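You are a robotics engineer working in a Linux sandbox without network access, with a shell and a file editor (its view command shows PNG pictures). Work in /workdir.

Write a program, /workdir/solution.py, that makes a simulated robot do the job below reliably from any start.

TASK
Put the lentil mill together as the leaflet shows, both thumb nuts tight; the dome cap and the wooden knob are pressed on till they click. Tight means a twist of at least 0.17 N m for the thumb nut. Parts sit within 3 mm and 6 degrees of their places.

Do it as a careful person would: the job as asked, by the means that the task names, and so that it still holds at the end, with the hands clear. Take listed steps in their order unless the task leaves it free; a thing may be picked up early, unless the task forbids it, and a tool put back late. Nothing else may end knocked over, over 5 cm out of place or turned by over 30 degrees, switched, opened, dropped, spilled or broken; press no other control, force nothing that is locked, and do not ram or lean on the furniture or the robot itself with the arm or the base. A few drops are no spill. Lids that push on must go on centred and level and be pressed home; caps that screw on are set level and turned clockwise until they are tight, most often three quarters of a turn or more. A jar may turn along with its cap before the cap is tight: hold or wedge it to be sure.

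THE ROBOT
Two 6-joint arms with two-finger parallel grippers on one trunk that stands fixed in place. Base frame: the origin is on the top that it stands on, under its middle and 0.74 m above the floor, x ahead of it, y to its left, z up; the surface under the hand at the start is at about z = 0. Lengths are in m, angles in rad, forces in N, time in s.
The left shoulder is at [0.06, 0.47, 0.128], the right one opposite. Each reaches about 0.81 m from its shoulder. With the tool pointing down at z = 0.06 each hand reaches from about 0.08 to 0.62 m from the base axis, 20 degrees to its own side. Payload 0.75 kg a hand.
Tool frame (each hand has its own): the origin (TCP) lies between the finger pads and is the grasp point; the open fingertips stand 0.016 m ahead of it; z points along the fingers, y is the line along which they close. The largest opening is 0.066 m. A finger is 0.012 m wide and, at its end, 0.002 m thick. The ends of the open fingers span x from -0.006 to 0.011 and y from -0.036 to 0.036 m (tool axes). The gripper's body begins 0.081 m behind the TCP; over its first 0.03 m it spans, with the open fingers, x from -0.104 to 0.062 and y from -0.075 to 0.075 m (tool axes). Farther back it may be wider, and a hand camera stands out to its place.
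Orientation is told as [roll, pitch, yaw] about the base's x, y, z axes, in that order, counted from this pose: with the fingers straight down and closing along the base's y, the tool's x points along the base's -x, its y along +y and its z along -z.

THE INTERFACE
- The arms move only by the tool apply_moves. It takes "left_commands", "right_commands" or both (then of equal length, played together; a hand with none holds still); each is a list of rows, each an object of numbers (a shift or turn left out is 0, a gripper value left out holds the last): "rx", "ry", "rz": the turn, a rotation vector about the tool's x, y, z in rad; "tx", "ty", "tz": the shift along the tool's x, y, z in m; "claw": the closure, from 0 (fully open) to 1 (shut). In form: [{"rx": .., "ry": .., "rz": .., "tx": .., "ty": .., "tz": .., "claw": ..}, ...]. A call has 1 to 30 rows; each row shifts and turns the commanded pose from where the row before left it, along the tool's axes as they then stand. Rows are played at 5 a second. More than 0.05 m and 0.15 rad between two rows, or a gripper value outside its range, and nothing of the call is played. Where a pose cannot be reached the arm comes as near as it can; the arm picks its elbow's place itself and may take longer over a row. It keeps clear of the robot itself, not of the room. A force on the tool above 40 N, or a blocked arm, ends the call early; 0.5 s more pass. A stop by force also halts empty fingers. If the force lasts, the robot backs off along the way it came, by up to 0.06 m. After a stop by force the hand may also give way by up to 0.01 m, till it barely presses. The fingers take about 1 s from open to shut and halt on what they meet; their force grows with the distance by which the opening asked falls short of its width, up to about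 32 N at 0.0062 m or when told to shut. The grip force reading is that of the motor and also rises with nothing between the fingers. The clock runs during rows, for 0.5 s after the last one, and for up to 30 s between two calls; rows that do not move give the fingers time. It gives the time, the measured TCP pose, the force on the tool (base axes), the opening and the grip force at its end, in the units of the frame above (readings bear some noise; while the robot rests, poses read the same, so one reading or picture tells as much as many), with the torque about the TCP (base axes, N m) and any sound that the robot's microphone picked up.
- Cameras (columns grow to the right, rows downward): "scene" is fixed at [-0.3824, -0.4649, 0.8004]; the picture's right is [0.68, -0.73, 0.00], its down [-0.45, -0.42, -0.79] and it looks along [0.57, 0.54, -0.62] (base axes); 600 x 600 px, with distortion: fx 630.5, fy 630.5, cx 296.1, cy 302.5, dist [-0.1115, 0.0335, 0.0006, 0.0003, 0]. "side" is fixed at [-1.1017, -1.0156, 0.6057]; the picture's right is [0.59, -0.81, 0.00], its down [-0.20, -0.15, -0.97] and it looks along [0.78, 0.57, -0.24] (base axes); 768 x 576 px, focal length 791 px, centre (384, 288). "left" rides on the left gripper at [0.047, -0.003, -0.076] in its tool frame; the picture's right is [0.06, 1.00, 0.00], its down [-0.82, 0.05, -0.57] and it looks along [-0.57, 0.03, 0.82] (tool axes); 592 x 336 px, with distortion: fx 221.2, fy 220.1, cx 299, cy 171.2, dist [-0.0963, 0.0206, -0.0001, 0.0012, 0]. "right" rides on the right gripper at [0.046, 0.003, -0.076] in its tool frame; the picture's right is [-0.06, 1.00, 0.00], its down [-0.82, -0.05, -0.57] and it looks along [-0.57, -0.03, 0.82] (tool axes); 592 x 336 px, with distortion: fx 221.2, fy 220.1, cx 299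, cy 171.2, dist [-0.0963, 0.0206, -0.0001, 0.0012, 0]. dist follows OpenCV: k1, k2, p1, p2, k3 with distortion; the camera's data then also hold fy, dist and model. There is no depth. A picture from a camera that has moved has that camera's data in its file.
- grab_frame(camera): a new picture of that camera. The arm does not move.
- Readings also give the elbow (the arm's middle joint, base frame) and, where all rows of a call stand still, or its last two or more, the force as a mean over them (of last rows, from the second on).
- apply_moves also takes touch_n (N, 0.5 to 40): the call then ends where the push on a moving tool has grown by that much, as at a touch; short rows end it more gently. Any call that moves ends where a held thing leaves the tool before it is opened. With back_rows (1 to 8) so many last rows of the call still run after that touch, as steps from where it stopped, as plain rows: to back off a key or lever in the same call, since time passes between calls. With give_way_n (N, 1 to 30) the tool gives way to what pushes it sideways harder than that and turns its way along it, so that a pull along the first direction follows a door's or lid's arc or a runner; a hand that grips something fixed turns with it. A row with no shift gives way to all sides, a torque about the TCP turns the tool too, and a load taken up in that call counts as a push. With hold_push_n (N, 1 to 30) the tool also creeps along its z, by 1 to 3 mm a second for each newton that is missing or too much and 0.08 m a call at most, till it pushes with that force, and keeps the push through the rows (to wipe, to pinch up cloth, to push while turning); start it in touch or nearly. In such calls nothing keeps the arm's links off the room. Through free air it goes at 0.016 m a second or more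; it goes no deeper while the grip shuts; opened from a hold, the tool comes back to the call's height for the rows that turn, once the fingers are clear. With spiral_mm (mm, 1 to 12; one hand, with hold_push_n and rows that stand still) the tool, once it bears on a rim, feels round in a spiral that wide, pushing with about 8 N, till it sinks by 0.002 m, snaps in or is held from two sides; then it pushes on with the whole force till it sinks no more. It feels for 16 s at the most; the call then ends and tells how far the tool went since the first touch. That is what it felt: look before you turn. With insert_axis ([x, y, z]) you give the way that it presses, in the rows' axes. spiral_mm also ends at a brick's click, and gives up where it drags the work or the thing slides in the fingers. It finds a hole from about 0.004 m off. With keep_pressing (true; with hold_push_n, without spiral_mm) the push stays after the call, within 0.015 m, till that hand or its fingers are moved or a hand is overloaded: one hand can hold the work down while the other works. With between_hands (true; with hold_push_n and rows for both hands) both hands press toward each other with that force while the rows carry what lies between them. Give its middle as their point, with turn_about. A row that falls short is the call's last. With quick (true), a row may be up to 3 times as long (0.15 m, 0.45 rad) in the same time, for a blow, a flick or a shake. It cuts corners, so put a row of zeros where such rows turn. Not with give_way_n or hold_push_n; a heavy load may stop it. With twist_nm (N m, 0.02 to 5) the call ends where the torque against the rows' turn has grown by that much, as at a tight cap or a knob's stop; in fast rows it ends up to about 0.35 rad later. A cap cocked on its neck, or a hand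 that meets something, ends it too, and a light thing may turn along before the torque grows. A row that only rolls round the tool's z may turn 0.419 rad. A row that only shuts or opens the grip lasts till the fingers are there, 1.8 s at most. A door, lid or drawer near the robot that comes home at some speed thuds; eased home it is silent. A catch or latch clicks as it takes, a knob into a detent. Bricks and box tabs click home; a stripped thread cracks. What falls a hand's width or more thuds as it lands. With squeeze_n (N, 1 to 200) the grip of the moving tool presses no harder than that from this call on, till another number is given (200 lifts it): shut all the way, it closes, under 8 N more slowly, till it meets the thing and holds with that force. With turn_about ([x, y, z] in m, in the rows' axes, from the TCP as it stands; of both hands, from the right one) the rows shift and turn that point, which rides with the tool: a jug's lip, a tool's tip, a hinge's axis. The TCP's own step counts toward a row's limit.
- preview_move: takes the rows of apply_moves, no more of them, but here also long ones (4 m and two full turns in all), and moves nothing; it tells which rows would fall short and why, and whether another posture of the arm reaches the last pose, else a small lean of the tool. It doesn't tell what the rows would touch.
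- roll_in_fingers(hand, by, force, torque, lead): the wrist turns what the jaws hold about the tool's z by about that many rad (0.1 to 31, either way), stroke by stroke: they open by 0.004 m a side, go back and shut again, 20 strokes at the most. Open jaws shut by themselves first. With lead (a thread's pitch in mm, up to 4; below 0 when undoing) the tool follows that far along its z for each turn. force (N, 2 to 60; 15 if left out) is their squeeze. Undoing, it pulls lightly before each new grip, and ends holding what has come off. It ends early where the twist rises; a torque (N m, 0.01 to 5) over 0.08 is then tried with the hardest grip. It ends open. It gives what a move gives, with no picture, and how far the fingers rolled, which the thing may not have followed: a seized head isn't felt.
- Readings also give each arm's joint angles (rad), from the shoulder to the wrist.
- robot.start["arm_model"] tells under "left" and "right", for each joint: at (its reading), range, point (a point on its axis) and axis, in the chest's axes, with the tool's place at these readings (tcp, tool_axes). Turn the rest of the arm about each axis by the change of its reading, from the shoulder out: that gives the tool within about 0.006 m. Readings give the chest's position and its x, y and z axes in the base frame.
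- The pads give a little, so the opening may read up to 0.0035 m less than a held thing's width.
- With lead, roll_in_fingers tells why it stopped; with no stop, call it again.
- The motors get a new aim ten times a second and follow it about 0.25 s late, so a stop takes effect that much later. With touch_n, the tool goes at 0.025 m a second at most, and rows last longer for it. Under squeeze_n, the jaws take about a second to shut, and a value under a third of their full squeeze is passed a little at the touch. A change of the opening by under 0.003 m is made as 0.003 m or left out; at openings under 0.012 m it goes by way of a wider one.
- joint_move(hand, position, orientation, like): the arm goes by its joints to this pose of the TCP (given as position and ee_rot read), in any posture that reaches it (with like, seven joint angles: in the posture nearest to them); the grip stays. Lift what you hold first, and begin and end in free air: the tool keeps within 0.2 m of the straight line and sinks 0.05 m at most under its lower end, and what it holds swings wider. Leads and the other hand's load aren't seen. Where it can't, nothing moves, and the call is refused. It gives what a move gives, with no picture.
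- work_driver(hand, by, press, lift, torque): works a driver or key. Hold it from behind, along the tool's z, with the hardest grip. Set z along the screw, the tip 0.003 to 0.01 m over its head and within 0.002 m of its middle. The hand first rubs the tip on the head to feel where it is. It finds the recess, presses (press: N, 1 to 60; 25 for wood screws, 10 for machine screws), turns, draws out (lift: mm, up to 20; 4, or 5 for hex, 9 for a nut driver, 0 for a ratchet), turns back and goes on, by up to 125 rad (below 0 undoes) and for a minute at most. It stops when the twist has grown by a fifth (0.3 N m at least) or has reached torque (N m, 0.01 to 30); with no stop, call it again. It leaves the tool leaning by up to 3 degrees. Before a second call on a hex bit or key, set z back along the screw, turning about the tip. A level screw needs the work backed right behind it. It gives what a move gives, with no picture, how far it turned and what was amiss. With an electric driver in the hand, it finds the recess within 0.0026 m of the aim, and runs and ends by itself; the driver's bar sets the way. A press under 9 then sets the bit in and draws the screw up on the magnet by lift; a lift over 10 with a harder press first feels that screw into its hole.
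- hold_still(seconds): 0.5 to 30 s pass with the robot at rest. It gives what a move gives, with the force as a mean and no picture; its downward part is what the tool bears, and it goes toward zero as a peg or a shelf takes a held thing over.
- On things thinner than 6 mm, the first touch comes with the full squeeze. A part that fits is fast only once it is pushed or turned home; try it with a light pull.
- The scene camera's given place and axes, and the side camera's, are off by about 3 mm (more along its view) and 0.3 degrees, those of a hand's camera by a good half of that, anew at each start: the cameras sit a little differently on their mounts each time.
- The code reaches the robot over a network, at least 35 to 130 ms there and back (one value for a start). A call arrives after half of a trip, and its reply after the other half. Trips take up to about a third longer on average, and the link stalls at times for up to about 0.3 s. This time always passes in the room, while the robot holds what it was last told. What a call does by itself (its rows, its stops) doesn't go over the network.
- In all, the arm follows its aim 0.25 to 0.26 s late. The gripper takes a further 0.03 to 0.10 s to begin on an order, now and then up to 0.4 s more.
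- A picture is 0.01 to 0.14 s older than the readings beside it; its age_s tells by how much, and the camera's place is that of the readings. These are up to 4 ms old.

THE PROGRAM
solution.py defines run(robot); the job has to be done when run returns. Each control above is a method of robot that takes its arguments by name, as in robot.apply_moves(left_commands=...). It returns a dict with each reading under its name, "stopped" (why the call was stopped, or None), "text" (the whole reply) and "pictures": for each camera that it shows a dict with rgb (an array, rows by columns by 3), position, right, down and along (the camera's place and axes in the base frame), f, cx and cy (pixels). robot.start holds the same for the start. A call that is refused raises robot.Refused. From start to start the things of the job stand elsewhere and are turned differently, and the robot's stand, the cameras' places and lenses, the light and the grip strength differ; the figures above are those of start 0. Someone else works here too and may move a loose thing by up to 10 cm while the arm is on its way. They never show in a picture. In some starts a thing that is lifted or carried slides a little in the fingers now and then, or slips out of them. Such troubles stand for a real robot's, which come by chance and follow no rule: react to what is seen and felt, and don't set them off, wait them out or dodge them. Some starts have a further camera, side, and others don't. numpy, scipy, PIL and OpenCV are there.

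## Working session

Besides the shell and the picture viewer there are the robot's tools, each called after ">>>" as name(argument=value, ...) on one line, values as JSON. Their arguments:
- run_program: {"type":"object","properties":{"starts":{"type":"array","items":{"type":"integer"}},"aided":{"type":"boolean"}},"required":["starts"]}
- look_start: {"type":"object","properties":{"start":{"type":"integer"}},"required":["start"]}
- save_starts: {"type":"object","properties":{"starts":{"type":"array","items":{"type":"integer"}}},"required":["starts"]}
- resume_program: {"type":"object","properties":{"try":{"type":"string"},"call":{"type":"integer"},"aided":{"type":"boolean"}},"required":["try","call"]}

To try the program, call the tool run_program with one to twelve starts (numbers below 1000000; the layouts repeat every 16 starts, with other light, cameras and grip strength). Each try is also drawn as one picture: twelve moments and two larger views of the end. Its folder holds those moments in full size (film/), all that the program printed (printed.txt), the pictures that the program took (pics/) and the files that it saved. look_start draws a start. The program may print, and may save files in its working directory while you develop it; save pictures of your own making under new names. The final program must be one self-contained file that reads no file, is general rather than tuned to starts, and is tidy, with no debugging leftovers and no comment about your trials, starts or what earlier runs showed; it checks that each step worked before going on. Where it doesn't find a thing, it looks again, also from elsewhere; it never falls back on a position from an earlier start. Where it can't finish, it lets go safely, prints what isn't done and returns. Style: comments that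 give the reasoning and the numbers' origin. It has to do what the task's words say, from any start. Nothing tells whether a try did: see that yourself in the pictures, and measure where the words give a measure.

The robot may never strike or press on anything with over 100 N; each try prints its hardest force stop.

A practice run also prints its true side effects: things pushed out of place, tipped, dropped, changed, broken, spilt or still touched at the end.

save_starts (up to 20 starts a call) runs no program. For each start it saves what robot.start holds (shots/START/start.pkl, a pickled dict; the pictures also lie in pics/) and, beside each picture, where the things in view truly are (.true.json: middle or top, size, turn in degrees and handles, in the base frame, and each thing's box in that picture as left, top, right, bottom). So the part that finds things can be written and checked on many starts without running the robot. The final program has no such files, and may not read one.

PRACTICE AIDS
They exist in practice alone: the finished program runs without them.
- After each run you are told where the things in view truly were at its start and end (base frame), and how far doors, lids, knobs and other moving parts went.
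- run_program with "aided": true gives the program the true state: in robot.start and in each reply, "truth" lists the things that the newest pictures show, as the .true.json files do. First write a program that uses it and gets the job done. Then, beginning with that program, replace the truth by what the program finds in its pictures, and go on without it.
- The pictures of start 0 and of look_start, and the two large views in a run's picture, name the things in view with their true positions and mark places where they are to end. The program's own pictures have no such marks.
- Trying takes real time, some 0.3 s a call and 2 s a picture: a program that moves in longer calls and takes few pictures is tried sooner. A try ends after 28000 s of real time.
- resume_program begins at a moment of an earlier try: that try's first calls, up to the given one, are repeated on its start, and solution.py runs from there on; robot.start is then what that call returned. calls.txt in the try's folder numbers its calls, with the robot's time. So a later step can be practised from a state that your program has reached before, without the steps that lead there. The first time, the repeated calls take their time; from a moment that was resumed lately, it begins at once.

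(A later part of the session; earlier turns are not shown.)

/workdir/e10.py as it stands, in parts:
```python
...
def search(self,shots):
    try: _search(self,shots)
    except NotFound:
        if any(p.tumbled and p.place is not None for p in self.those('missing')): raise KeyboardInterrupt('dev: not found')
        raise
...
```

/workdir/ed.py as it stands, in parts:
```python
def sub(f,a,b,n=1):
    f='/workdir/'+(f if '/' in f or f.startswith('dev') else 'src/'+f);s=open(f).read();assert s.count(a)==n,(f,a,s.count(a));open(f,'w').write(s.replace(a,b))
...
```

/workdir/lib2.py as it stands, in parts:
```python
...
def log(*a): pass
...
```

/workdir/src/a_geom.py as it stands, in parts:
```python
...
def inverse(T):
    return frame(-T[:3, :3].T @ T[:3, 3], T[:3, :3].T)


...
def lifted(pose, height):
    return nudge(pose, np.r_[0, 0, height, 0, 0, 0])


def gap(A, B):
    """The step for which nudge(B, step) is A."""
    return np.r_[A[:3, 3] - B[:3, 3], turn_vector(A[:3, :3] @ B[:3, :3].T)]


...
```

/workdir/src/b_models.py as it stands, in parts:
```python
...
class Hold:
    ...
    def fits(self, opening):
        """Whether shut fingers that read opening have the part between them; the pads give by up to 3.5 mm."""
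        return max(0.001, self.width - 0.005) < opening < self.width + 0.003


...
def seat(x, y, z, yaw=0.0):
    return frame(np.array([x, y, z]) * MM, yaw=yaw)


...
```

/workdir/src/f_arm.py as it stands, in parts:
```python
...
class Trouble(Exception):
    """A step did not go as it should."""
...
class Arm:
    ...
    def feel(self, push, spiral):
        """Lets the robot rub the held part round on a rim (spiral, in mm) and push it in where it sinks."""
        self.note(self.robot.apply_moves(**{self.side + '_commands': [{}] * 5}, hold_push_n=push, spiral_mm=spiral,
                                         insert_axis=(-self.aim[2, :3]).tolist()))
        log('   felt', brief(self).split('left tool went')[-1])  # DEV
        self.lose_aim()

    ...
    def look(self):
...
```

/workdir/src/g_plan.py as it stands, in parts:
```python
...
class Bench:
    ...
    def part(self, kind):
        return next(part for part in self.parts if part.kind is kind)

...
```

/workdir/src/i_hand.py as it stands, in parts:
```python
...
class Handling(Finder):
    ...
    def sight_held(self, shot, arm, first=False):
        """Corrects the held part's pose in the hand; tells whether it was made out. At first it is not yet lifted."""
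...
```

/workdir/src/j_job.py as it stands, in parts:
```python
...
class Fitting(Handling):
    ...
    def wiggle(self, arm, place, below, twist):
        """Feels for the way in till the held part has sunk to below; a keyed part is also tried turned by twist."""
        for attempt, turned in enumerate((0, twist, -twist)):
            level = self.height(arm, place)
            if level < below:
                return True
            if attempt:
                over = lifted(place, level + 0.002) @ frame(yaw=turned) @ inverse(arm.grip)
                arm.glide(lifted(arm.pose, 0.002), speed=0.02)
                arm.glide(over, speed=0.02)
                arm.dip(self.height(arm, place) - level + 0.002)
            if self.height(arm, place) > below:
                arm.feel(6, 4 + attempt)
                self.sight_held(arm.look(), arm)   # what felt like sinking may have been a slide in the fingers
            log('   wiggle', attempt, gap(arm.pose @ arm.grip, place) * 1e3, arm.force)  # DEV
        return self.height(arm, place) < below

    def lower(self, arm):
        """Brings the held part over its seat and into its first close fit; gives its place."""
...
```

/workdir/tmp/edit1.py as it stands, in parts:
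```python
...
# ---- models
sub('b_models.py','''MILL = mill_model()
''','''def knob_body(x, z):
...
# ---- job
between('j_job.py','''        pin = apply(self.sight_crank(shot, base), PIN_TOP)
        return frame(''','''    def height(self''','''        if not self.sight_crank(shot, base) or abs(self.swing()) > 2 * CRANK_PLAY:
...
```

```bash
cd /workdir && cat src/i_hand.py
```

```text
# ----------------------------------------------------------------------------
# Taking a part, and putting it down
# ----------------------------------------------------------------------------

# A way to carry a part: the hand takes it by hold with the tool at grip (part's frame) and brings it to place.
Plan = namedtuple('Plan', 'strain arm hold grip place')
NO_PLAN = Plan(np.inf, None, None, None, None)


def easiest(*plans):
    return min(plans, key=lambda plan: plan.strain)


def headroom(kind, place, grip):
    """How far above its grip the hand waits: the fingertips 15 mm over the part."""
    return kind.top(place) - apply(place @ grip, FINGER_TIP)[:, 2].min() + 0.015


def headings(kind, up, count=12):
    """Poses all round in which a part rests at the origin with its direction up pointing up."""
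    axis = np.cross(up, UP)
    R = turn(unit(axis + (0, 1e-9, 0)) * np.arctan2(np.linalg.norm(axis), up[2]))
    return [frame(yaw=yaw) @ kind.resting(R) for yaw in 2 * half_turn(count)]


def next_ups(kind, up):
    """The directions to turn up next, for a fallen part that has up pointing up.

    The hand can tip it by little more than a quarter turn; let go there, it falls onto its nearest rest.
    """
    if up[2] > -0.15:
        return [UP]
    if kind is CRANK:
        # On its back, the fingers can't get at its pin; set down askew, it rolls onto its side.
        return [unit((up[0], side, -0.87)) for side in (-0.5, 0.5)]
    # The ring's lugs must come to lie neither between the fingers nor underneath.
    around = np.pi / 4 + 2 * half_turn(4) if kind is RING else 2 * half_turn(12)
    bearings = around if up[2] < -0.99 else [np.arctan2(up[1], up[0])]
    return [np.array([-up[2] * np.cos(t), -up[2] * np.sin(t), np.hypot(*up[:2])]) for t in bearings]


class Planner:
    """Weighs the ways to take one part, with everything else where it is now, and remembers what it has weighed."""

    def __init__(self, bench, part, more=()):
        self.bench, self.part, self.kind = bench, part, part.kind
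        self.clutter, self.known = bench.clutter(part, more), {}

    def recall(self, weigh, arm, place, grip):
        key = weigh, arm, grip.hold, np.round(place @ grip.tool + 1e-7, 4).tobytes()
            self.known[key] = weigh(arm, place, grip)

    def on_table(self, arm, place, grip):
        # Across the drawer the jaws have only 5 mm to spare, which can't be helped.
        points = np.vstack([self.clutter, apply(place, self.kind.cloud)]) if grip.hold.width < 0.05 else self.clutter
        return self.bench.strain(arm, place @ grip.tool, grip.hold.jaws, points, headroom(self.kind, place, grip.tool))

    def on_mill(self, arm, place, grip):
        if self.kind is DRAWER:
            return max(self.bench.strain(arm, place @ frame((x, 0, 0)) @ grip.tool, FULL_OPENING, self.clutter, 0.04)
                       for x in (-0.095, -0.041))
        return self.bench.strain(arm, place @ grip.tool, grip.hold.width + 0.008, self.clutter,
                                 WAYS_IN[self.kind][0] * MM + 0.015)

    def carry(self, arm, start, grips, ends, weigh_end, onward=None, best=NO_PLAN):
        """The easiest plan from start to one of ends, or best; onward gives the strain of what follows an end."""
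        for grip in grips:
            if best.strain < grip.strain + 0.2:
                break
            first = grip.strain + self.recall(self.on_table, arm, start, grip)
            for end in ends if first < best.strain else ():
                strain = first + self.recall(weigh_end, arm, end, grip)
                if strain < best.strain:
                    best = easiest(best, Plan(strain + (onward(end) if onward else 0), arm, grip.hold, grip.tool, end))
        return best

    def to_seat(self, start):
        """The left hand fits every part: the mill stands within its easy reach, but not within the right one's."""
        if not stands(start):
            return NO_PLAN
        seat = self.bench.rig.mill @ self.part.seat
        ends = [seat @ frame(yaw=t) for t in self.kind.turns()]
        if 'grips' not in self.known:
            self.known['grips'] = grips_for(self.kind, self.kind.holds[:1])
        return self.carry(self.bench.left, start, self.known['grips'], ends, self.on_mill)

    def to_table(self, start, ups, spots, onward=None):
        """The easiest plan to bring the part to one of spots, the first ones rather, with one of ups pointing up."""
        ways = [(grips_for(self.kind, self.kind.holds, start[2, :3], up), headings(self.kind, up)) for up in ups]
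        if np.allclose(ups[0], start[2, :3]):
            ways.append((endwise_grips(self.kind, ups[0]), ways[0][1]))
        best = NO_PLAN
        for number, spot in enumerate(spots):
            if best.strain < 1 + 0.3 * number:
                break
            for grips, poses in ways:
                places = [frame(spot) @ pose for pose in poses]
                for arm in self.bench.arms:
                    best = self.carry(arm, start, grips, places, self.on_table, onward, best)
        return best

    def onward(self, place):
        """The strain of the move that would follow from place."""
        alike = place[:3, 3] if stands(place) and not self.kind.fold else place
        key = np.round(alike, 3).tobytes()
            self.known[key] = (self.to_seat(place) if stands(place) else self.to_table(
                place, next_ups(self.kind, place[2, :3]), [place[:3, 3] * (1, 1, 0)])).strain

    def shift(self, shunned=None):
        """The easiest plan to set the part where it can be taken on from; a fallen one is tipped, if possible."""
        start, spots = self.part.place, self.bench.spots(self.part)
        if shunned:
            spots = [spot for spot in spots if np.linalg.norm(spot - shunned.place[:3, 3]) > 0.1]
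        nearest = sorted(spots, key=lambda spot: np.linalg.norm(spot - start[:3, 3]))[:1]
        plan = NO_PLAN
        if not stands(start):
            plan = self.to_table(start, next_ups(self.kind, start[2, :3]), spots[:8] + nearest)
        return plan if plan.strain < 4 else easiest(plan, self.to_table(start, [start[2, :3]], spots, self.onward))


class Handling(Finder):
    """Picking up and setting down, each checked by eye and by the fingers' opening."""

    def lane(self):
        """The table that the drawer and the fingers on its sides pass over."""
        return apply(self.rig.mill, lattice((-0.175, -0.062), (-0.042, 0.042), 0.0, 0.006))

    def spots(self, part):
        """Free places on the table, those nearest to the middle between the arms first."""
        keep_lane = part.kind is not DRAWER and self.part(DRAWER).state != 'fitted'
        clutter = self.clutter(part, [self.lane()] if keep_lane else [])
        tree = cKDTree(clutter[clutter[:, 2] < 0.13, :2])
        places = lattice((0.14, 0.46), (-0.12, 0.42), 0.0, 0.02)
        radius = np.hypot(*apply(part.kind.resting(part.place[:3, :3]), part.kind.cloud).T[:2]).max()
        spare = tree.query(places[:, :2])[0] - radius
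        cost = np.linalg.norm(places - (0.22, 0.04, 0), axis=1) - 2 * np.minimum(spare, 0.05)
        spots = []
        for index in np.argsort(cost):
            if spare[index] > 0.012 and all(np.linalg.norm(places[index] - spot) > 0.035 for spot in spots):
                spots.append(places[index])
        return spots[:25]

    def sight_loose(self, shot, part, reach):
        """Where a part on the table is, within reach px of where it was thought to be; None if it isn't there."""
        kind = part.kind
        turns = half_turn(8) / 2 if kind.fold == 4 else half_turn(12) if kind is RING else (0,)
        guesses = [part.place @ frame(yaw=t) for t in (turns if abs(part.place[2, 2]) > 0.95 else (0,))]
        if kind.fold in (1, 2) or not stands(part.place):
            guesses += [nudge(part.place, np.r_[0, 0, 0, 0, 0, t]) for t in (-0.15, 0.15)]
        sight, same = (self.sight_on_table(shot, kind, some, 0.02, reach) for some in (guesses, guesses[:1]))
        if kind is RING and same and same.score > sight.score - 0.015:
            sight = same   # its lugs count for little in the score, so a new heading has to earn its place
        if kind is DRAWER and stands(part.place):
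            # From afar it is much the same back to front; from here the right way round scores 0.1 to 0.2 more.
            about = [guess @ frame((0.088, 0, 0), yaw=np.pi) for guess in guesses]
            other = self.sight_on_table(shot, kind, about, 0.02, reach)
            sight = other if sight and other and other.score > sight.score + 0.03 else sight
        log_sight('loose', part, sight, shot)  # DEV
        if not sight or sight.score < (0.36 if stands(part.place) else 0.28):
            return None
        return part.alike(upright(sight.place) if stands(part.place) else sight.place)

    def lies_otherwise(self, shot, part):
        """Whether a close shot shows a fallen part at another rest than was thought; if so, that is noted."""
        thought = Lead(part.kind, part.place)
        leads = [thought, *self.rivals(shot, thought)]
        for lead in leads:
            self.rate(lead, [shot])
        best = max(leads, key=lambda lead: lead.evidence)
        log('   rests', [(int(lead.place[2, 2] * 100), int(lead.score * 100), int(lead.evidence)) for lead in leads])  # DEV
        if best.score < 0.4 or best.evidence < 1.3 * thought.evidence or abs(best.place[2, 2] - part.place[2, 2]) < 0.5:
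            return False
        self.put(part, best.place)
        return True

    def sight_lugs(self, shot, pose, others):
        """The ring may have turned about its own axis in the fingers, which only its lugs tell."""
        others, info = others + [(RING_BODY, pose)], belief(shot, 0.0002, (0.002, 0.002, 0.03), pose[:3, :3].T)
        sights = [Sight(shot, RING_LUGS, pose @ frame(yaw=t), info, others=others, reaches=(2, 2))
                  for t in (0, -0.05, 0.05, -0.1, 0.1, -0.15, 0.15, -0.2, 0.2)]
        best = max(sights, key=lambda sight: sight.score)
        log('   turned', sights[0].score, best.score, best.count)  # DEV
        return best.pose if best.score > max(0.4, sights[0].score + 0.15) else pose

    def sight_slid(self, shot, arm, others, shifts, tilts=(0.0,), spins=(0.0,)):
        """Fits the held part slid between the pads by one of shifts, tilted about them, and spun about its own axis."""
        mount, model, pads = self.rig.mount(arm.side), arm.held.kind.model, frame((0.002, 0, 0.009))
        shifts, found = shifts @ mount[:3, :3], []
        for tilt, spin in product(tilts, spins):
            pose = inverse(mount) @ pads @ frame(R=turn((0, tilt, 0))) @ inverse(pads) @ arm.grip @ frame(yaw=spin)
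            outline = Outline(shot, model, pose, others)
            if len(outline.points) >= 12:
                scores = outline.agreement(apply(pose, outline.points) + shifts[:, None]) - 0.1 * abs(tilt)
                found.append((scores.max(), frame(shifts[scores.argmax()]) @ pose))
        info = belief(shot, (0.003, 0.0005, 0.003), (0.005, 0.1 if len(tilts) > 1 else 0.008, 0.03), mount[:3, :3])
        sights = [Sight(shot, model, pose, info, others=others) for _, pose in sorted(found, key=lambda f: -f[0])[:5]]
        return max(sights, key=lambda sight: sight.score, default=None)

    def sight_held(self, shot, arm, first=False):
        """Corrects the held part's pose in the hand; tells whether it was made out. At first it is not yet lifted."""
        kind, mount, others = arm.held.kind, self.rig.mount(arm.side), self.screens(shot, arm.held)
        # The ways in which it may have moved, the simplest first, each with the least score that bears it out.
        if first:
            shot = shot.by_tint() if kind is CAP else shot
            spread = (0.0012, 0.0006, 0.001), (0.005, 0.005, 0.1)
            ways = [(0.38, lattice((-0.004, 0.004), 0, (-0.001, 0.001), 0.0005))]
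        else:
            spread = (0.001, 0.0005, 0.0005), (0.005, 0.008, 0.03)
            shifts = lattice((-0.007, 0.007), 0, (-0.007, 0.012), 0.001)
            faint = 0.1 * (kind is CRANK)   # black between black fingers, it scores that much less than the others
            ways = [(0.5 - faint, shifts), (0.45 - faint, shifts, np.linspace(-0.48, 0.48, 33))]
        sight = Sight(shot, kind.model, inverse(mount) @ arm.grip, belief(shot, *spread, mount[:3, :3]), others=others)
        if kind is SPINDLE and not first and sight.score < 0.45:
            ways.append((0.5, shifts, np.linspace(-0.15, 0.15, 7), np.linspace(-0.7, 0.7, 11)))
        # A looser fit scores up to 0.11 better by chance alone, and a round part fits at almost any tilt.
        bar = sight.score + 0.12
        for least, *way in ways:
            slid = self.sight_slid(shot, arm, others, *way)
            if slid and slid.score > max(least, bar):
                log('   SLID', sight.score, len(way))  # DEV
                sight, bar = slid, slid.score + 0.04
        if kind is RING:
            sight.pose = self.sight_lugs(shot, sight.pose, others)
        log_sight('held', arm.held, sight, shot, gap(mount @ sight.pose, arm.grip) * 1e3)  # DEV
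        if sight.score > 0.3:
            arm.grip = mount @ sight.pose
        return sight.score > 0.3

    def close_on(self, arm, part, place, hold, grip):
        """From just above a part at place, brings the tool to grip (part's frame) and closes the fingers."""
        try:
            arm.arrive(place @ grip, 0.005 * UP)
            arm.fingers(0.0)
            log('   opening', arm.opening * 1e3, hold.width * 1e3, arm.reply[arm.side + '_finger_force'])  # DEV
            if not hold.fits(arm.opening):
                raise Trouble('the fingers did not close on the %s' % part.kind.name)
        except Trouble:
            if part.state == 'loose':
                part.lose()
                part.misses.append(part.cloud.mean(0))
            arm.fingers(hold.jaws)
            raise
        # The fingers have centred it; it still stands where it did, which tells its height and its lean.
        arm.held, arm.hold, arm.grip, part.state = part, hold, inverse(arm.pose) @ place, 'held'
        arm.grip[:3, 3] -= (0, apply(arm.grip, hold.point)[1], 0)

    def grasp(self, arm, *how):
        self.close_on(arm, *how)
        self.sight_held(arm.look(), arm, first=True)

    def take(self, part, plan):
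        """Picks up a loose part. Returns False, with the part's place corrected, if it lies otherwise than planned."""
        arm, planned, rise = plan.arm, part.place, headroom(part.kind, part.place, plan.grip)
        self.make_way(arm)
        self.travel(arm, lifted(planned @ plan.grip, rise), plan.hold.jaws)
        for reach in (24, 8):
            shot = arm.look()
            if part.tumbled and self.lies_otherwise(shot, part):
                return False
            place = self.sight_loose(shot, part, reach)
            if place is None:
                part.state = 'missing'
                part.misses.append(part.cloud.mean(0))
                raise Trouble('the %s is not where it was' % part.kind.name)
            self.put(part, part.kind.grounded(place, planned))
            over = lifted(place @ plan.grip, rise)
            if (np.hypot(*gap(place, planned)[:2]) > 0.012 or abs(gap(place, planned)[5]) > 0.15
                    or any(arm.rough(tool, 0.01) is None for tool in (over, place @ plan.grip))):
                return False
            if np.hypot(*gap(over, arm.pose)[:2]) < 0.004 and abs(gap(over, arm.pose)[5]) < 0.05:
                break
            arm.glide(over, rest=2)
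        self.grasp(arm, part, place, plan.hold, plan.grip)
        arm.glide(lifted(arm.pose, 0.03), rest=0)
        return True

    def let_go(self, arm, state, play=0.008):
        """Opens the fingers a little and draws the hand straight up."""
        part = arm.held
        part.place = arm.pose @ arm.grip
        arm.relax()
        arm.fingers(min(FULL_OPENING, arm.hold.width + play))
        arm.held, part.state = None, state
        self.rise_clear(arm)

    def set_down(self, arm, place):
        """Stands the held part on the table."""
        part = arm.held
        self.travel(arm, lifted(place, 0.025) @ inverse(arm.grip))
        self.sight_held(arm.look(), arm)
        tool = lifted(place, -0.002) @ inverse(arm.grip)
        if arm.rough(tool, 0.0) is None:   # it has turned in the fingers, and no reach is left to make up for that
            tool = lifted(arm.pose, -part.kind.foot(arm.pose @ arm.grip) - 0.002)
            part.tumbled = True
        try:
            arm.glide(lifted(tool, max(0.0, 0.001 - apply(tool, FINGER_TIP)[:, 2].min())), speed=0.03)
        except Trouble:
            if not arm.reply['stopped']:
                raise
            part.tumbled = True   # it has met the table sooner than was thought, or has left the fingers
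        log('   set down', gap(place, arm.pose @ arm.grip) * 1e3)  # DEV
        self.let_go(arm, 'loose', play=0.012)
        part.place = part.kind.grounded(part.place, place)
        if part.tumbled:
            part.lose()   # it may have rolled, or fallen over again

    def put_aside(self, arm):
        """Sets the held part down wherever there is room, the same way up as it was taken."""
        part, grip = arm.held, Grip(0, arm.hold, inverse(arm.grip))
        planner, poses = Planner(self, part), headings(part.kind, UP if stands(part.place) else part.place[2, :3])
        places = [frame(spot) @ pose for spot in self.spots(part) for pose in poses]
        self.set_down(arm, min(places, key=lambda place: planner.on_table(arm, place, grip)))
```

```bash
cd /workdir && cat src/f_arm.py && cat rp.py ed.py && sed -n 1,400p src/g_plan.py | grep -n "class Part" -A60
```

```text
# ----------------------------------------------------------------------------
# Moving an arm
# ----------------------------------------------------------------------------

class Trouble(Exception):
    """A step did not go as it should."""


class NotFound(Trouble):
    """A whole search was in vain."""


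# A moving joint trails its aim by BAND (rad) for its friction, and by DROOP per N m of the arm's weight.
BAND = np.array([5.0, 11.0, 8.0, 2.5, 2.5, 5.0]) * 1e-3
DROOP = np.array([0.0, 2.8, 2.7, 10.0, 10.0, 0.0]) * 1e-3


class Arm:
    """One arm. Goals are true poses; aim is the commanded pose, in the terms of the readings."""

    def __init__(self, robot, side, rig):
        self.robot, self.side, self.rig, self.chain = robot, side, rig, rig.chains[side]
        self.heard = ''   # the sounds since it was last cleared
        self.note(robot.start)
        self.held = self.hold = self.grip = None   # the part in the fingers, how it is held, its pose in tool axes
        self.trim = self.droop(self.q)   # what the aim needs beyond the friction, learnt on the spot
        self.lose_aim()
        # Out of the other arm's way and the cameras', the hand high in front of its own shoulder.
        self.home = self.need(frame((0.36, 0.96 * self.chain.shoulder[1], 0.27), hand_axes()))
        self.blank = Shot(robot.start['pictures'][side])   # tells what the camera would show from elsewhere
        self.blank.mask_fingers(inverse(rig.mounts[side]), FULL_OPENING)

    def note(self, reply):
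        self.reply = reply
        joints = read_joints(reply, self.side)
        # The pose is read with more digits than the joints are.
        q = self.chain.solve(read_pose(reply, self.side), joints)
        self.q = q if q is not None and np.abs(q - joints).max() < 0.02 else joints
        self.opening = reply[self.side + '_opening']
        self.force = np.array(reply[self.side + '_wrist_force'], float)  # DEV
        self.twist = reply[self.side + '_torque'][2]
        self.listen(reply)

    def listen(self, reply):
        self.heard += reply.get('text', '').partition('heard:')[2].partition('\n')[0]

    @property
    def pose(self):
        return self.rig.tool(self.side, self.q)

    def droop(self, q):
        return -DROOP * self.rig.sag_rows(self.side, q).sum(1)

    def rough(self, goal, margin=0.04):
        """Readings for a true pose, good to a millimetre or two, or None within margin (rad) of out of reach."""
        wrist = 1 if goal[2, 2] < -0.3 else -1   # a level hand has its wrist bent upward
        q = self.chain.outline(goal, wrist)
        if q is None:
            return None
        q -= self.rig.errors(self.side)[:6]
        low, high = self.chain.range.T
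        # The arm is straight at an elbow reading of 0.2; near that it is too weak outward.
        # It would meet the robot's body turned inward by over 1.345, or with the elbow folded to 2.6.
        good = q[0] < 1.335 - margin and 0.3 + 3 * margin < q[2] < 2.56 - margin
        good = good and abs(q[3]) < 1.7 and wrist * q[4] > 0.15
        return q if good and (q > low + 0.01 + margin).all() and (q < high - 0.01 - margin).all() else None

    def readings(self, goal, near):
        """The exact readings for a true pose, from those of a pose near it."""
        offsets = self.rig.offsets(self.side, near)
        q = self.chain.solve(goal, near + offsets)
        if q is None:
            raise Trouble('a pose is out of reach')
        return q - offsets

    def need(self, goal):
        """The exact readings for a true pose that the arm may take."""
        q = self.rough(goal, 0.0)
        if q is None:
            raise Trouble('a pose is out of reach')
        return self.readings(goal, q)

    def play(self, path, width=None, **options):
        """Sends the aim through path (joint readings), one row each."""
        for first in range(0, len(path), 30):
            rows, aim = [], self.aim
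            for q in path[first:first + 30]:
                step = gap(inverse(aim) @ self.chain.forward(q), np.eye(4))
                if abs(step[5]) > 0.15:
                    step[:5] = 0   # only a pure roll may be that long
                row = dict(zip(('tx', 'ty', 'tz', 'rx', 'ry', 'rz'), map(float, step)))
                if width is not None:
                    row['claw'] = float(np.clip(1 - width / FULL_OPENING, 0, 1))
                rows.append(row)
                aim = aim @ nudge(np.eye(4), step)
            self.note(self.robot.apply_moves(**{self.side + '_commands': rows}, **options))
            self.aim, self.aim_q = aim, q
            log_move(self, path[first:first + 30], width)  # DEV
            if self.reply['stopped'] or 'out of reach' in self.reply['text']:
                self.lose_aim()
                if 'twist_nm' in options and any(why in self.reply['text'] for why in ('torque grew', 'left the tool')):
                    return   # a nut has come to its seat, or the fingers slip round it
                raise Trouble(self.reply['stopped'] or 'a move fell short')

    def lose_aim(self):
        """After a call that ended early: the aim is then the measured pose."""
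        self.aim_q, self.aim = self.q, self.chain.forward(self.q)

    def anchor(self, goal=None):
        """Rows only shift the aim, and their sum drifts; a joint move, in free air, sets it outright."""
        q = self.q if goal is None else goal
        q = q + self.droop(q)
        aim = self.chain.forward(q)
        angles = Rotation.from_matrix(aim[:3, :3] @ HAND_DOWN).as_euler('xyz')
        self.note(self.robot.joint_move(hand=self.side, position=aim[:3, 3].tolist(), orientation=angles.tolist(),
                                        like=np.insert(q, 2, 0.0).tolist()))
        self.aim, self.aim_q, self.trim = aim, q, self.droop(q)

    def pace(self, path, speed):
        """Rows along a path of joint readings: at most speed (m/s), eased at both ends."""
        path = np.array(path)
        poses = [self.chain.forward(q) for q in path]
        steps = np.array([gap(b, a) for a, b in zip(poses, poses[1:])])
        # In rows: 5 a second, each turning 0.12 rad at most (the limit is 0.15).
        length = np.r_[0, np.cumsum(np.maximum(np.linalg.norm(steps[:, :3], axis=1) / (speed / 5),
                                               np.linalg.norm(steps[:, 3:], axis=1) / 0.12) + 1e-9)]
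        whole = max(1, int(np.ceil(length[-1])))
        shares = np.cumsum([0.5] + [1.0] * (whole - 1) + [0.35, 0.15] if whole > 1 else [0.7, 0.3])
        return np.array([np.interp(shares / shares[-1] * length[-1], length, column) for column in path.T]).T

    def swing(self, stops, speed=0.2, width=None):
        """Goes through the readings in stops, in straight lines of the joints."""
        corners = [self.aim_q] + [q + self.droop(q) for q in stops]
        path = np.vstack([corners[0]] + [np.linspace(a, b, 12)[1:] for a, b in zip(corners, corners[1:])])
        self.trim = self.droop(stops[-1])
        self.play(list(self.pace(path, speed)) + [path[-1]] * 2, width)

    def line(self, start, goal):
        """The readings along a straight line between two true poses; start is near where the tool is."""
        step = gap(goal, start)
        count = 2 + int(np.linalg.norm(step[:3]) / 0.01 + np.linalg.norm(step[3:]) / 0.1)
        path = [self.q]
        for share in np.linspace(0, 1, count)[:-1]:
            path.append(self.readings(nudge(start, share * step), path[-1]))
        path = np.array(path[1:] + [self.need(goal)])
        if np.abs(np.diff(path, axis=0)).max() > 1:
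            raise Trouble('a line leads across the end of the wrist\'s range')
        return path

    def glide(self, goal, speed=0.05, start=None, width=None, rest=1):
        """Goes straight to goal. Each joint's aim leads by its friction, so that all set off together."""
        path = self.line(self.pose if start is None else start, goal)
        rows = self.pace(path, speed)
        heading = np.diff(np.vstack([path[0], rows]), axis=0) / np.linalg.norm(
            np.diff(np.vstack([path[0], rows]), axis=0), axis=1, keepdims=True).clip(1e-9)
        # A joint that has next to no way to go gets no lead, and stays where it sticks.
        lead = BAND * np.clip(heading * np.linalg.norm(path[-1] - path[0]) / 0.002, -1, 1)
        rows = list(rows + lead + self.trim)
        if np.linalg.norm(gap(self.chain.forward(rows[0]), self.aim)[3:]) > 0.14:
            rows = list(self.pace([self.aim_q, rows[0]], speed)) + rows[1:]   # too long a turn for one row
        self.play(rows + rows[-1:] * rest, width)

    def arrive(self, goal, back, tolerance=1.6 * MM):
        """Glides to goal; if it ends too far off, it backs away by back and comes in again with a better aim."""
        self.glide(goal)
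        for _ in range(3):
            miss = self.miss(goal, (0, 0, 0.01))
            log('   arrive', miss * 1e3, gap(goal, self.pose)[3:] * 1e3)  # DEV
            if np.abs(miss).max() < tolerance:
                break
            if np.abs(miss).max() > 0.008:   # friction alone leaves 4 mm at most
                self.glide(nudge(self.pose, np.r_[2 * back, 0, 0, 0]))
                raise Trouble('something is in the fingers\' way')
            self.trim += 0.7 * (self.need(goal) - self.q).clip(-0.012, 0.012)
            self.glide(nudge(goal, np.r_[back, 0, 0, 0]), rest=0)
            self.glide(goal)

    def miss(self, goal, point):
        """Where point (tool's frame) should be, less where it is."""
        return apply(goal, point) - apply(self.pose, point)

    def settle(self, goal, point, tolerance):
        """Brings point (tool's frame) sideways within tolerance of where goal has it.

        Sticking joints cannot make tiny steps, but they repeat a longer one well. So the arm backs off
        upward and comes in again the same way, with its last miss added to the aim.
        """
        q = self.need(goal)
        rising = np.sign(self.chain.jacobian(q)[1][2])
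        away = np.where([0, 1, 1, 0, 0, 0], rising, 1.0)
        for attempt in range(10):
            far, near = q + self.trim + away * (BAND + 0.008), q + self.trim - away * BAND
            first = list(self.pace([self.aim_q, far], 0.08))
            self.play(first + [far + (near - far) * s for s in (0.5, 0.7, 0.85, 1.0, 1.0)] + [near + away * BAND / 2])
            miss = self.miss(goal, point)
            log('   settle', attempt, miss * 1e3)  # DEV
            self.trim += (q - self.q).clip(-0.015, 0.015) / (1.2 + 0.6 * attempt)
            # Its stops scatter by a millimetre, so the longer it tries, the more will do.
            if np.hypot(*miss[:2]) < tolerance + 0.1 * MM * attempt and abs(miss[2]) < (2 + 0.5 * attempt) * MM:
                return

    def dip(self, depth, speed=0.015):
        """Lowers (or raises) the tool by the shoulder alone: level with the shoulder, that is straight down,
        and the other joints stay stuck just where they were set."""
        rate = self.chain.jacobian(self.q)[1][2, 1]
        start, end = self.aim_q.copy(), self.aim_q.copy()
        start[1] = self.q[1] + self.trim[1] - np.sign(rate * depth) * BAND[1]
        end[1] = start[1] - depth / rate
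        self.play(list(np.linspace(start, end, 2 + int(abs(depth) / speed * 5))[1:]) + [end])

    def ease(self, rise):
        """Raises the tool from a push, when its aim is unsure by 10 mm: in small steps, till the readings show it."""
        goal, step = self.pose[2, 3] + rise, np.array([0, 0.0025 / self.chain.jacobian(self.q)[1][2, 1], 0, 0, 0, 0])
        for _ in range(12):
            if self.pose[2, 3] < goal - 0.001:
                self.play([self.aim_q + step])

    def poise(self, goal, point, drop, tolerance):
        """Sets the tool where a dip by drop will bring it to goal."""
        q = self.need(goal)
        q[1] += drop / self.chain.jacobian(q)[1][2, 1]
        hover = self.rig.tool(self.side, q)
        miss = self.miss(hover, point)
        if np.hypot(*miss[:2]) > tolerance or abs(miss[2]) > 0.0025 or np.abs(gap(hover, self.pose)[3:]).max() > 0.015:
            self.settle(hover, point, tolerance)

    def feel(self, push, spiral):
        """Lets the robot rub the held part round on a rim (spiral, in mm) and push it in where it sinks."""
        self.note(self.robot.apply_moves(**{self.side + '_commands': [{}] * 5}, hold_push_n=push, spiral_mm=spiral,
                                         insert_axis=(-self.aim[2, :3]).tolist()))
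        log('   felt', brief(self).split('left tool went')[-1])  # DEV
        self.lose_aim()

    def roll(self, wrist, step=0.4, **options):
        """Turns the last joint alone, to the reading wrist."""
        end = np.r_[self.aim_q[:5], wrist]
        self.play(list(np.linspace(self.aim_q, end, 2 + int(abs(wrist - self.aim_q[5]) / step))[1:]) + [end], **options)

    def relax(self):
        """Takes any push off, so that the hand stays where it is when the fingers open."""
        self.play([self.q + self.trim])

    def fingers(self, width, squeeze=200):
        self.play([self.aim_q] * 3, width, squeeze_n=squeeze)

    def look(self):
        reply = self.robot.grab_frame(camera=self.side)
        self.listen(reply)
        shot = Shot(reply['pictures'][self.side])
        shot.truth = note_truth(reply)  # DEV
        q = self.chain.solve(shot.pose @ inverse(self.rig.mounts[self.side]), self.q)
        self.q = self.q if q is None else q
        shot.side, shot.q, shot.opening = self.side, self.q, self.opening
        self.rig.place(shot)
        return shot
"offline replay of a search after a drop: rp.py RUN [index of DROPPED/anchor line]"
from lib2 import *
import lib2,time,re
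lib2.keep=lambda *a,**k:None
lib2.log_found=lambda c,s:None
lib2.log_sight=lambda *a,**k:None
KINDS={k.name:k for k,_ in STEPS}
def tilt(p): return round(np.degrees(np.arccos(np.clip(p[2,2],-1,1))))
def state(run,which=-1,anchor='   DROPPED'):
    L=open(f'runs/{run}/dev.txt').read().split('\n');i=[n for n,l in enumerate(L) if l.startswith(anchor)][which]
    nc=sum(l.startswith('   CHECK') for l in L[:i]);d=loadall(f'runs/{run}/states.pkl')[nc-1]
    last=max(int(m) for l in L[:i] for m in re.findall(r'^   #(\d+) ',l))
    class Rb: start=d['start'];Refused=IOError
    job=Job(Rb);job.rig.__dict__.update(d['rig']);job.__dict__.update(d['job'])
    for p,x in zip(job.parts,d['parts']): p.seat,p.place,p.state,p.on_stud,p.tumbled=x
    part=(job.those('held') or [None])[0]
    m=re.match(r'   DROPPED (.*) \[(.*)\]',L[i])
    if m:
        part=part or next(p for p in job.those('loose') if p.kind.name==m[1]);part.place=frame(np.array(m[2].split(),float)*MM)
    part.lose();S=[]
    with open(f'runs/{run}/shots.pkl','rb') as f:
        while len(S)<32:
            try: x=pickle.load(f)
            except EOFError: break
            if x['number']>last and x['tag']=='tour': S.append(mkshot(x))
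            elif S: break
    return job,part,S
def replay(run,which=-1,anchor='   DROPPED',verbose=False):
    job,part,S=state(run,which,anchor);used=[]
    T=[t for s in S for t in s.truth if t['name']==part.kind.name]
    y=min((0.07,0.12,0.17),key=lambda y:abs(y-job.rig.mill[1,3]));off=(job.rig.mill[:3,3]-(0.345,y,0))*(1,1,0)
    def tour(w,s):
        for x in S:
            if x not in used: used.append(x);yield x
    def close(p,n):
        s=sorted(S,key=lambda s:-job.sharpness(s,s.pose,p[None])[0])[n]
        return None if s in used else (used.append(s) or s)
    job.tour,job.close_look=tour,close;LL=[]
    def choose(leads,*a): LL[:]=leads;return Job.choose(job,leads,*a)
    job.choose=choose;t0=time.time()
    try: job.search([])
    except Trouble: pass
    mid=lambda p:(lambda cl:(cl.min(0)+cl.max(0))/2)(apply(p,part.kind.cloud))
    def err(p): return min((round(np.linalg.norm(mid(p)-t['centre']-off)*1e3),t['tilt']) for t in T)
    print(run,part.kind.name,part.state=='loose' and (tilt(part.place),err(part.place)),len(used),round(time.time()-t0),'s',
      sorted({(round(l.score,2),round(l.weight,1),tilt(l.place),err(l.place)[0]) for l in LL if l.sign and l.kind is part.kind},reverse=True)[:7 if verbose else 4],flush=True)
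    return job,part,S,LL
if __name__=='__main__':
    for a in sys.argv[1:]:
        r,*w=a.split(':');replay(r,int(w[0]) if w else -1,*w[1:],verbose=True)
def sub(f,a,b,n=1):
    f='/workdir/'+(f if '/' in f or f.startswith('dev') else 'src/'+f);s=open(f).read();assert s.count(a)==n,(f,a,s.count(a));open(f,'w').write(s.replace(a,b))
def between(f,a,b,new):
    "replace from a up to (not including) b; b=None: to the end"
    f='/workdir/'+(f if '/' in f or f.startswith('dev') else 'src/'+f);s=open(f).read();assert s.count(a)==1,(f,a,s.count(a));i=s.index(a);j=len(s) if b is None else s.index(b,i+1)
    open(f,'w').write(s[:i]+new+s[j:])
106:class Part:
107-    """One of the parts. seat is where it belongs in the mill's frame, place where it is or last was."""
108-
109-    def __init__(self, kind, seat):
110-        self.kind, self.seat, self.place = kind, seat, None
111-        self.state = 'missing'   # or 'loose' on the table, 'held', 'perched' on the mill but not home, 'fitted'
112-        self.on_stud = False     # a nut's thread has been started
113-        self.tumbled = False     # it may have fallen over
114-        self.misses = []         # where the hand went for it in vain
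115-
116-    def lose(self):
117-        self.state, self.tumbled = 'missing', True
118-
119-    @property
120-    def cloud(self):
121-        return apply(self.place, self.kind.cloud)
122-
123-    def alike(self, place):
124-        """Of the poses that look like place, the one that is headed most like the part's own."""
125-        turned = yaw_of(inverse(place) @ self.place)
126-        return place @ frame(yaw=turned - wrap(turned, 2 * np.pi / self.kind.fold) if self.kind.fold else turned)
127-
128-
129-class Bench:
130-    """What stands where, and how the arms get about among it."""
131-
132-    def __init__(self, robot):
133-        self.robot, self.rig = robot, Rig(robot.start)
134-        self.arms = self.left, self.right = [Arm(robot, side, self.rig) for side in SIDES]
135-        self.parts, self.leaflet, self.block = [Part(*step) for step in STEPS], None, None
136-
137-    def part(self, kind):
138-        return next(part for part in self.parts if part.kind is kind)
139-
140-    def those(self, *states):
141-        return [part for part in self.parts if part.state in states]
142-
143-    def unseen_height(self):
144-        """How high the parts stand whose places are not known."""
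145-        return max([0.0] + [part.kind.top(rest) + 0.005 for part in self.those('missing') for rest in part.kind.rests])
146-
147-    def clutter(self, without=None, more=()):
148-        """Points on everything but the part without, which has room around it even among the neighbours."""
149-        neighbours = apply(self.rig.mill, NEIGHBOURS)
150-        if without is not None and without.state == 'loose':
151-            neighbours = neighbours[cKDTree(without.cloud[:, :2]).query(neighbours[:, :2])[0] > 0.03]
152-        clouds = [apply(self.rig.mill, MILL_CLOUD), neighbours, POST, *more]
153-        clouds += [part.cloud for part in self.those('loose', 'perched', 'fitted') if part is not without]
154-        if self.leaflet is not None:
155-            clouds.append(apply(self.leaflet, LEAFLET_CLOUD))
156-        if self.block is not None:
157-            clouds.append(apply(self.block, BLOCK_CLOUD))
158-        return np.vstack(clouds)
159-
160-    def off_wall(self, arm, q, tool):
161-        """The upper arm (0.3 m long, some 0.06 by 0.1 m thick) leans back toward the wall when the hand is near."""
162-        elbow = arm.chain.shoulder[1] + (0.3 * np.sin(-q[1]) + 0.03) * np.sin(q[0]) + 0.05 * abs(np.cos(q[0]))
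163-        return self.rig.mill[1, 3] + WALL_Y - max(elbow, apply(tool, BODY_CORNERS)[:, 1].max() + 0.005)
164-
165-    def strain(self, arm, tool, opening, clutter, rise):
166-        """How ill a pose suits, with a straight way up by rise: 0 at best, infinite if it can't be had."""
```

```bash
cd /workdir && grep -n "wiggle\|TROUBLE" runs/038_start145/dev.txt | head -30; grep -n "wiggle" runs/038_start145/dev.txt | tail -1; L=$(grep -n "TROUBLE" runs/038_start145/dev.txt | head -1 | cut -d: -f1); echo; grep -h "wiggle" runs/03[3-8]*/dev.txt 2>/dev/null | python3 -c "
import sys,re,numpy as np
R=[]
for l in sys.stdin:
    m=re.search(r'wiggle (\d) \[([^\]]*)\]',l)
    if m:
        v=np.array(m[2].split(),float);R.append((np.hypot(*v[:2]),v[2],np.hypot(*v[3:5]),int(m[1])))
R=np.array(R);print(len(R));print(np.round(R[np.argsort(-R[:,0])][:16],1))"
```

```text
145:   wiggle 0 [  1.   -0.1   0.6  -9.1  17.5 -21.7] [-15.5  10.9  11.1]
262:   wiggle 0 [ -1.8  -8.2   4.5 -20.5  -1.2  -7.4] [-3.9  7.6 -2.4]
269:TROUBLE the nut is not in the fingers ['advance:2863', 'seat_part:2786', 'screw_on:2535', 'regrip:2496']
272:TROUBLE the thumb nut is not on the mill ['advance:2876', 'take_up_again:2814']
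262:   wiggle 0 [ -1.8  -8.2   4.5 -20.5  -1.2  -7.4] [-3.9  7.6 -2.4]

26
[[ 8.400e+00  4.500e+00  2.050e+01  0.000e+00]
 [ 2.800e+00  1.000e+00  9.400e+00  0.000e+00]
 [ 2.300e+00  1.900e+00  2.350e+01  0.000e+00]
 [ 1.500e+00  9.000e-01  1.552e+02  0.000e+00]
 [ 1.300e+00 -4.000e-01  2.910e+01  0.000e+00]
 [ 1.100e+00  6.000e-01  4.070e+01  0.000e+00]
 [ 1.100e+00  1.030e+01  2.021e+02  0.000e+00]
 [ 1.000e+00  6.000e-01  1.970e+01  0.000e+00]
 [ 1.000e+00  8.300e+00  7.500e+00  0.000e+00]
 [ 1.000e+00  5.700e+00  4.000e+01  0.000e+00]
 [ 1.000e+00  2.000e-01  8.510e+01  0.000e+00]
 [ 8.000e-01  4.000e-01  6.170e+01  0.000e+00]
 [ 7.000e-01  5.000e-01  1.050e+01  0.000e+00]
 [ 7.000e-01  6.000e-01  3.770e+01  0.000e+00]
 [ 7.000e-01  4.000e-01  1.700e+00  0.000e+00]
 [ 6.000e-01  7.500e+00  7.000e+00  0.000e+00]]
```

```bash
cd /workdir && sed -n 250,275p runs/038_start145/dev.txt | cut -c1-220; echo; for f in runs/0[23]*/dev.txt; do grep -H -A3 "wiggle" $f | python3 -c "
import sys,re,numpy as np
L=sys.stdin.read().split('\n')
for i,l in enumerate(L):
    m=re.search(r'wiggle (\d) \[([^\]]*)\]',l)
    if m:
        v=np.array(m[2].split(),float)
        if len(v)==6 and np.hypot(*v[:2])>3.3: print(l[:130]);print('      ',L[i+1][25:150] if i+1<len(L) else '')
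"; done
```

```text
ROUND thumb nut held 2 704.1
   #67 held 0.79 99 [345.2   2.2 117.1] -60 [ 0.  -0.  -0.2  0.1 -2.8  0.1] T[347, 1, 124] 2 0
   #67 aim 0.54 60 [-0.1 -0.2  0.2  0.1 -0.1 -0.3] 
   #68 held 0.8 99 [343.7  -0.4 104.9] -60 [ 0.1  0.  -0.2  0.  -2.2  0. ] T[346, -1, 112] 2 1
   #68 aim 0.53 56 [ 0.  -0.1  0.3 -0.1 -0.   0.1] 
   settle 0 [ 1.6 -0.9  1.2]
   settle 1 [-0.7 -0.8  1.9]
   settle 2 [ 0.1  0.6 -0.3]
   over [-0.1 -0.7 14.6 -5.  -2.8  2.6]
   dipped [  0.8  -2.3  12.9 -13.   -6.1   2.9] [ 3.  -6.6 11.7] 
   felt  since the first touch: [-0.0029, -0.0045, -0.0088] | stopped in row 5 (left hand): it sank and bears again, or is held from two sides; the commanded pose is now the measured one
   #69 held 0.17 90 [341.4  -7.6  94.3] -61 [-0.   0.2 -0.   0.1  0.   0.1] T[344, -7, 105] 10 46
   wiggle 0 [ -1.8  -8.2   4.5 -20.5  -1.2  -7.4] [-3.9  7.6 -2.4]
   !! stopped in row 5 (left hand): the torque grew by the amount asked; the commanded pose is now the measured one
   rolled 5.752 -0.09 [ 0.9 -1.   1.2] 22.3 True
   settle 0 [ 0.3 -1.5  3.6]
   settle 1 [-0.5  0.5 -3.4]
   settle 2 [0.8 1.1 0.4]
   regrip 0.05 [ 0.5  1.6 -1.5] [ 6.7  5.1 -1.4]
TROUBLE the nut is not in the fingers ['advance:2863', 'seat_part:2786', 'screw_on:2535', 'regrip:2496']
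ROUND thumb nut perched 3 752.1
   #70 loose 0.36 141 [342.9   1.7  85.5] -60 [ -0.1   0.9  -3.9 -10.7   0.4  -0.1] T[318, -8, 74] -125 180
TROUBLE the thumb nut is not on the mill ['advance:2876', 'take_up_again:2814']
ROUND thumb nut missing 4 762.0
   search 0 ['thumb nut'] []
   tour left [260.   0.] 13.013 25.307

runs/020_start16/dev.txt:   wiggle 1 [ -3.5   2.7   4.1 -13.3  29.   83.9] [-13.2   4.3   7.3]
          felt  since the first touch: [-0.0078, 0.0023, -0.0058]
runs/020_start16/dev.txt:   wiggle 2 [ -3.2   1.8   2.3 -35.9 -59.3 -47.7] [ 5.  -5.5  6.2]
          #68 held 0.11 188 [341.3 119.1  67.7] 177 [-0.4  0.3  0.7  0.   3.7 10.8] T[344, 120, 80] 90 5
runs/020_start19/dev.txt:   wiggle 0 [  1.3  -3.6  -0.1 -36.3 -19.2   4.7] [ 1.  -2.3  2.5]
          gate 0.0 [  0.4  -1.7   6.  -22.6 -14.6   2.5] [-5.7 10.  -3.4] 
runs/020_start27/dev.txt:   wiggle 1 [ -3.4   0.5   2.4 -17.3  -6.8   3.9] [0.  5.1 2.1]
          felt  since the first touch: [-0.0016, 0.002, -0.0033]
runs/023_start46/dev.txt:   wiggle 0 [  4.2  -4.7   0.8 -12.7 -21.8  -7.4] [-1.1  2.6  0.1]
          sunk -3.0 [  3.   -3.9   0.7 -15.7 -10.4   3.3] [ 2.1 -2.9 -2.9] 
runs/023_start52/dev.txt:   wiggle 0 [  3.6  -1.9   1.6  14.2   4.7 -25.1] [ 1.2 -1.8 -0.4]
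          sunk -3.0 [ 3.7 -2.3  1.7 -6.2 -7.9 -3.1] [ 6.4 -8.8  3. ] 
runs/027_start61/dev.txt:   wiggle 0 [ -3.4  -2.7  -3.   -8.  -28.3 -26. ] [ 6.4 -3.7 14.5]
          SLID 0.311
runs/027_start67/dev.txt:   wiggle 0 [  2.3  -3.9  -4.1 -16.    2.3  -4.9] [ 2.8 -6.8  8.7]
          #46 held 0.4 262 [346.4  70.4  55. ] 1 [ -1.6  -0.5  -0.3  -1.5   1.1 -17.2] T[345, 71, 100] -83 1
runs/032_start106/dev.txt:   wiggle 0 [  1.2  -3.7  10.2 -14.1 -25.2 -22.6] [ 2.9 -1.2  6.8]
       -   felt  since the first touch: [0.0032, 0.0, -0.0043]
runs/032_start106/dev.txt:   wiggle 1 [  1.   -6.3  10.5 -16.6  -3.3  12.9] [ 6.3 -2.2  8.3]
       -   felt  since the first touch: [-0.0026, 0.0017, -0.0037]
runs/032_start106/dev.txt:   wiggle 2 [ -7.8  -4.9  11.4 -15.3 -14.4  12.5] [ 8.  -4.3  7.5]
       -TROUBLE the spindle does not go on ['advance:2804', 'seat_part:2728', 'slide_down:2326']
runs/032_start116/dev.txt:   wiggle 0 [-4.7  0.2 38.1  8.2 13.7  1.6] [ 1.6 -2.7  0.1]
       -   sunk 11.0 [  1.1  -1.9  21.6 -17.2  -9.2   5.1] [ 1.6 -3.7  2.3] 
runs/038_start145/dev.txt:   wiggle 0 [ -1.8  -8.2   4.5 -20.5  -1.2  -7.4] [-3.9  7.6 -2.4]
       -   !! stopped in row 5 (left hand): the torque grew by the amount asked; the commanded pose is now the measured one
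```

```bash
cd /workdir && export PYTHONPATH=/workdir:$PYTHONPATH OPENBLAS_NUM_THREADS=1 && cat > tmp/e.py <<'EOF'
from ed import *
sub('j_job.py','''                arm.feel(6, 4 + attempt)
                self.sight_held(arm.look(), arm)   # what felt like sinking may have been a slide in the fingers
''','''                arm.feel(6, 4 + attempt)
                # What felt like sinking may have been a slide in the fingers, or off the side of the seat.
                if not self.sight_held(arm.look(), arm) or np.hypot(*gap(arm.pose @ arm.grip, place)[:2]) > 0.0065:
                    log('   astray', gap(arm.pose @ arm.grip, place) * 1e3)  # DEV
                    return False
''')
sub('b_models.py','opening < self.width + 0.003','opening < self.width + 0.0015')
sub('i_hand.py','''            if not hold.fits(arm.opening):
                raise Trouble('the fingers did not close on the %s' % part.kind.name)
''','''            if not hold.fits(arm.opening):
                part.state = 'loose'   # nor is it on the mill, if it was thought to be there
                raise Trouble('the fingers did not close on the %s' % part.kind.name)
''')
sub('i_hand.py','''        self.sight_held(arm.look(), arm)
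        tool = lifted(place, -0.002) @ inverse(arm.grip)
''','''        part.tumbled |= not self.sight_held(arm.look(), arm)
        tool = lifted(place, -0.002) @ inverse(arm.grip)
''')
EOF
python3 tmp/e.py; for f in runs/0{27,29,3}*/dev.txt; do grep -H -B2 "  wiggle" $f 2>/dev/null | grep " held " | awk '{print $4}' ; done | sort -n | head -12 | tr '\n' ' '; echo; grep -h "opening" runs/03[2-8]*/dev.txt | awk '$1=="opening"{d=$2-$3; if (d>0.4) print $0}' | head -20; cat lib2.py | head -30; cat build.sh
```

```text
the the the the the the the the the the the the 
   opening 19.6 17.0 32.7
import pickle,sys,numpy as np,glob,cv2;cv2.setNumThreads(1)
exec(''.join(open(f).read() for f in sorted(glob.glob('/workdir/src/[a-y]_*.py'))))
np.set_printoptions(suppress=True,precision=3,linewidth=200)
def loadall(p):
    o=[]
    with open(p,'rb') as f:
        while 1:
            try:o.append(pickle.load(f))
            except EOFError: return o
st=pickle.load(open('/workdir/shots/0/start.pkl','rb'));ch={s:Chain(st,s) for s in SIDES}
def log(*a): pass
from vw import grid,gam
def mkshot(d):
    s=Shot.__new__(Shot);s.rgb=cv2.imdecode(d['png'],1);s.image=cv2.GaussianBlur(s.rgb.astype(np.float32),(0,0),0.6)
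    for k in('focal','centre','dist','pose','side','q','opening','tool','number','truth','tag'): setattr(s,k,d.get(k))
    s.free=np.ones(s.rgb.shape[:2],bool);s.field=s.tinted=None
    if s.side: s.mask_fingers(inverse(s.pose)@s.tool,s.opening)
    return s
def shots_of(run): return {d['number']:mkshot(d) for d in loadall(f'/workdir/runs/{run}/shots.pkl')}
def draw(s,items,k=1,g=0.7):
    im=cv2.resize(gam(np.ascontiguousarray(s.rgb[:,:,::-1]),g),None,fx=k,fy=k,interpolation=cv2.INTER_CUBIC)
    for n,(model,pose) in enumerate(items):
        for u,v in Outline(s,model,pose).pixels: im[int((v+.5)*k),int((u+.5)*k)]=[(0,255,0),(255,0,255),(0,255,255),(255,255,0)][n%4]
    cv2.putText(im,str(s.number),(5,20),0,0.6,(0,255,255),2)
    return im
MODELS={k.name:k.model for k,_ in STEPS};MODELS['']=MILL
def shots_in(run,lo=0,hi=10**9,tags=None):
    o={}
    with open(f'/workdir/runs/{run}/shots.pkl','rb') as f:
        while 1:
#!/bin/sh
cat src/[a-y]_*.py devlog.py $1 > solution.py
```

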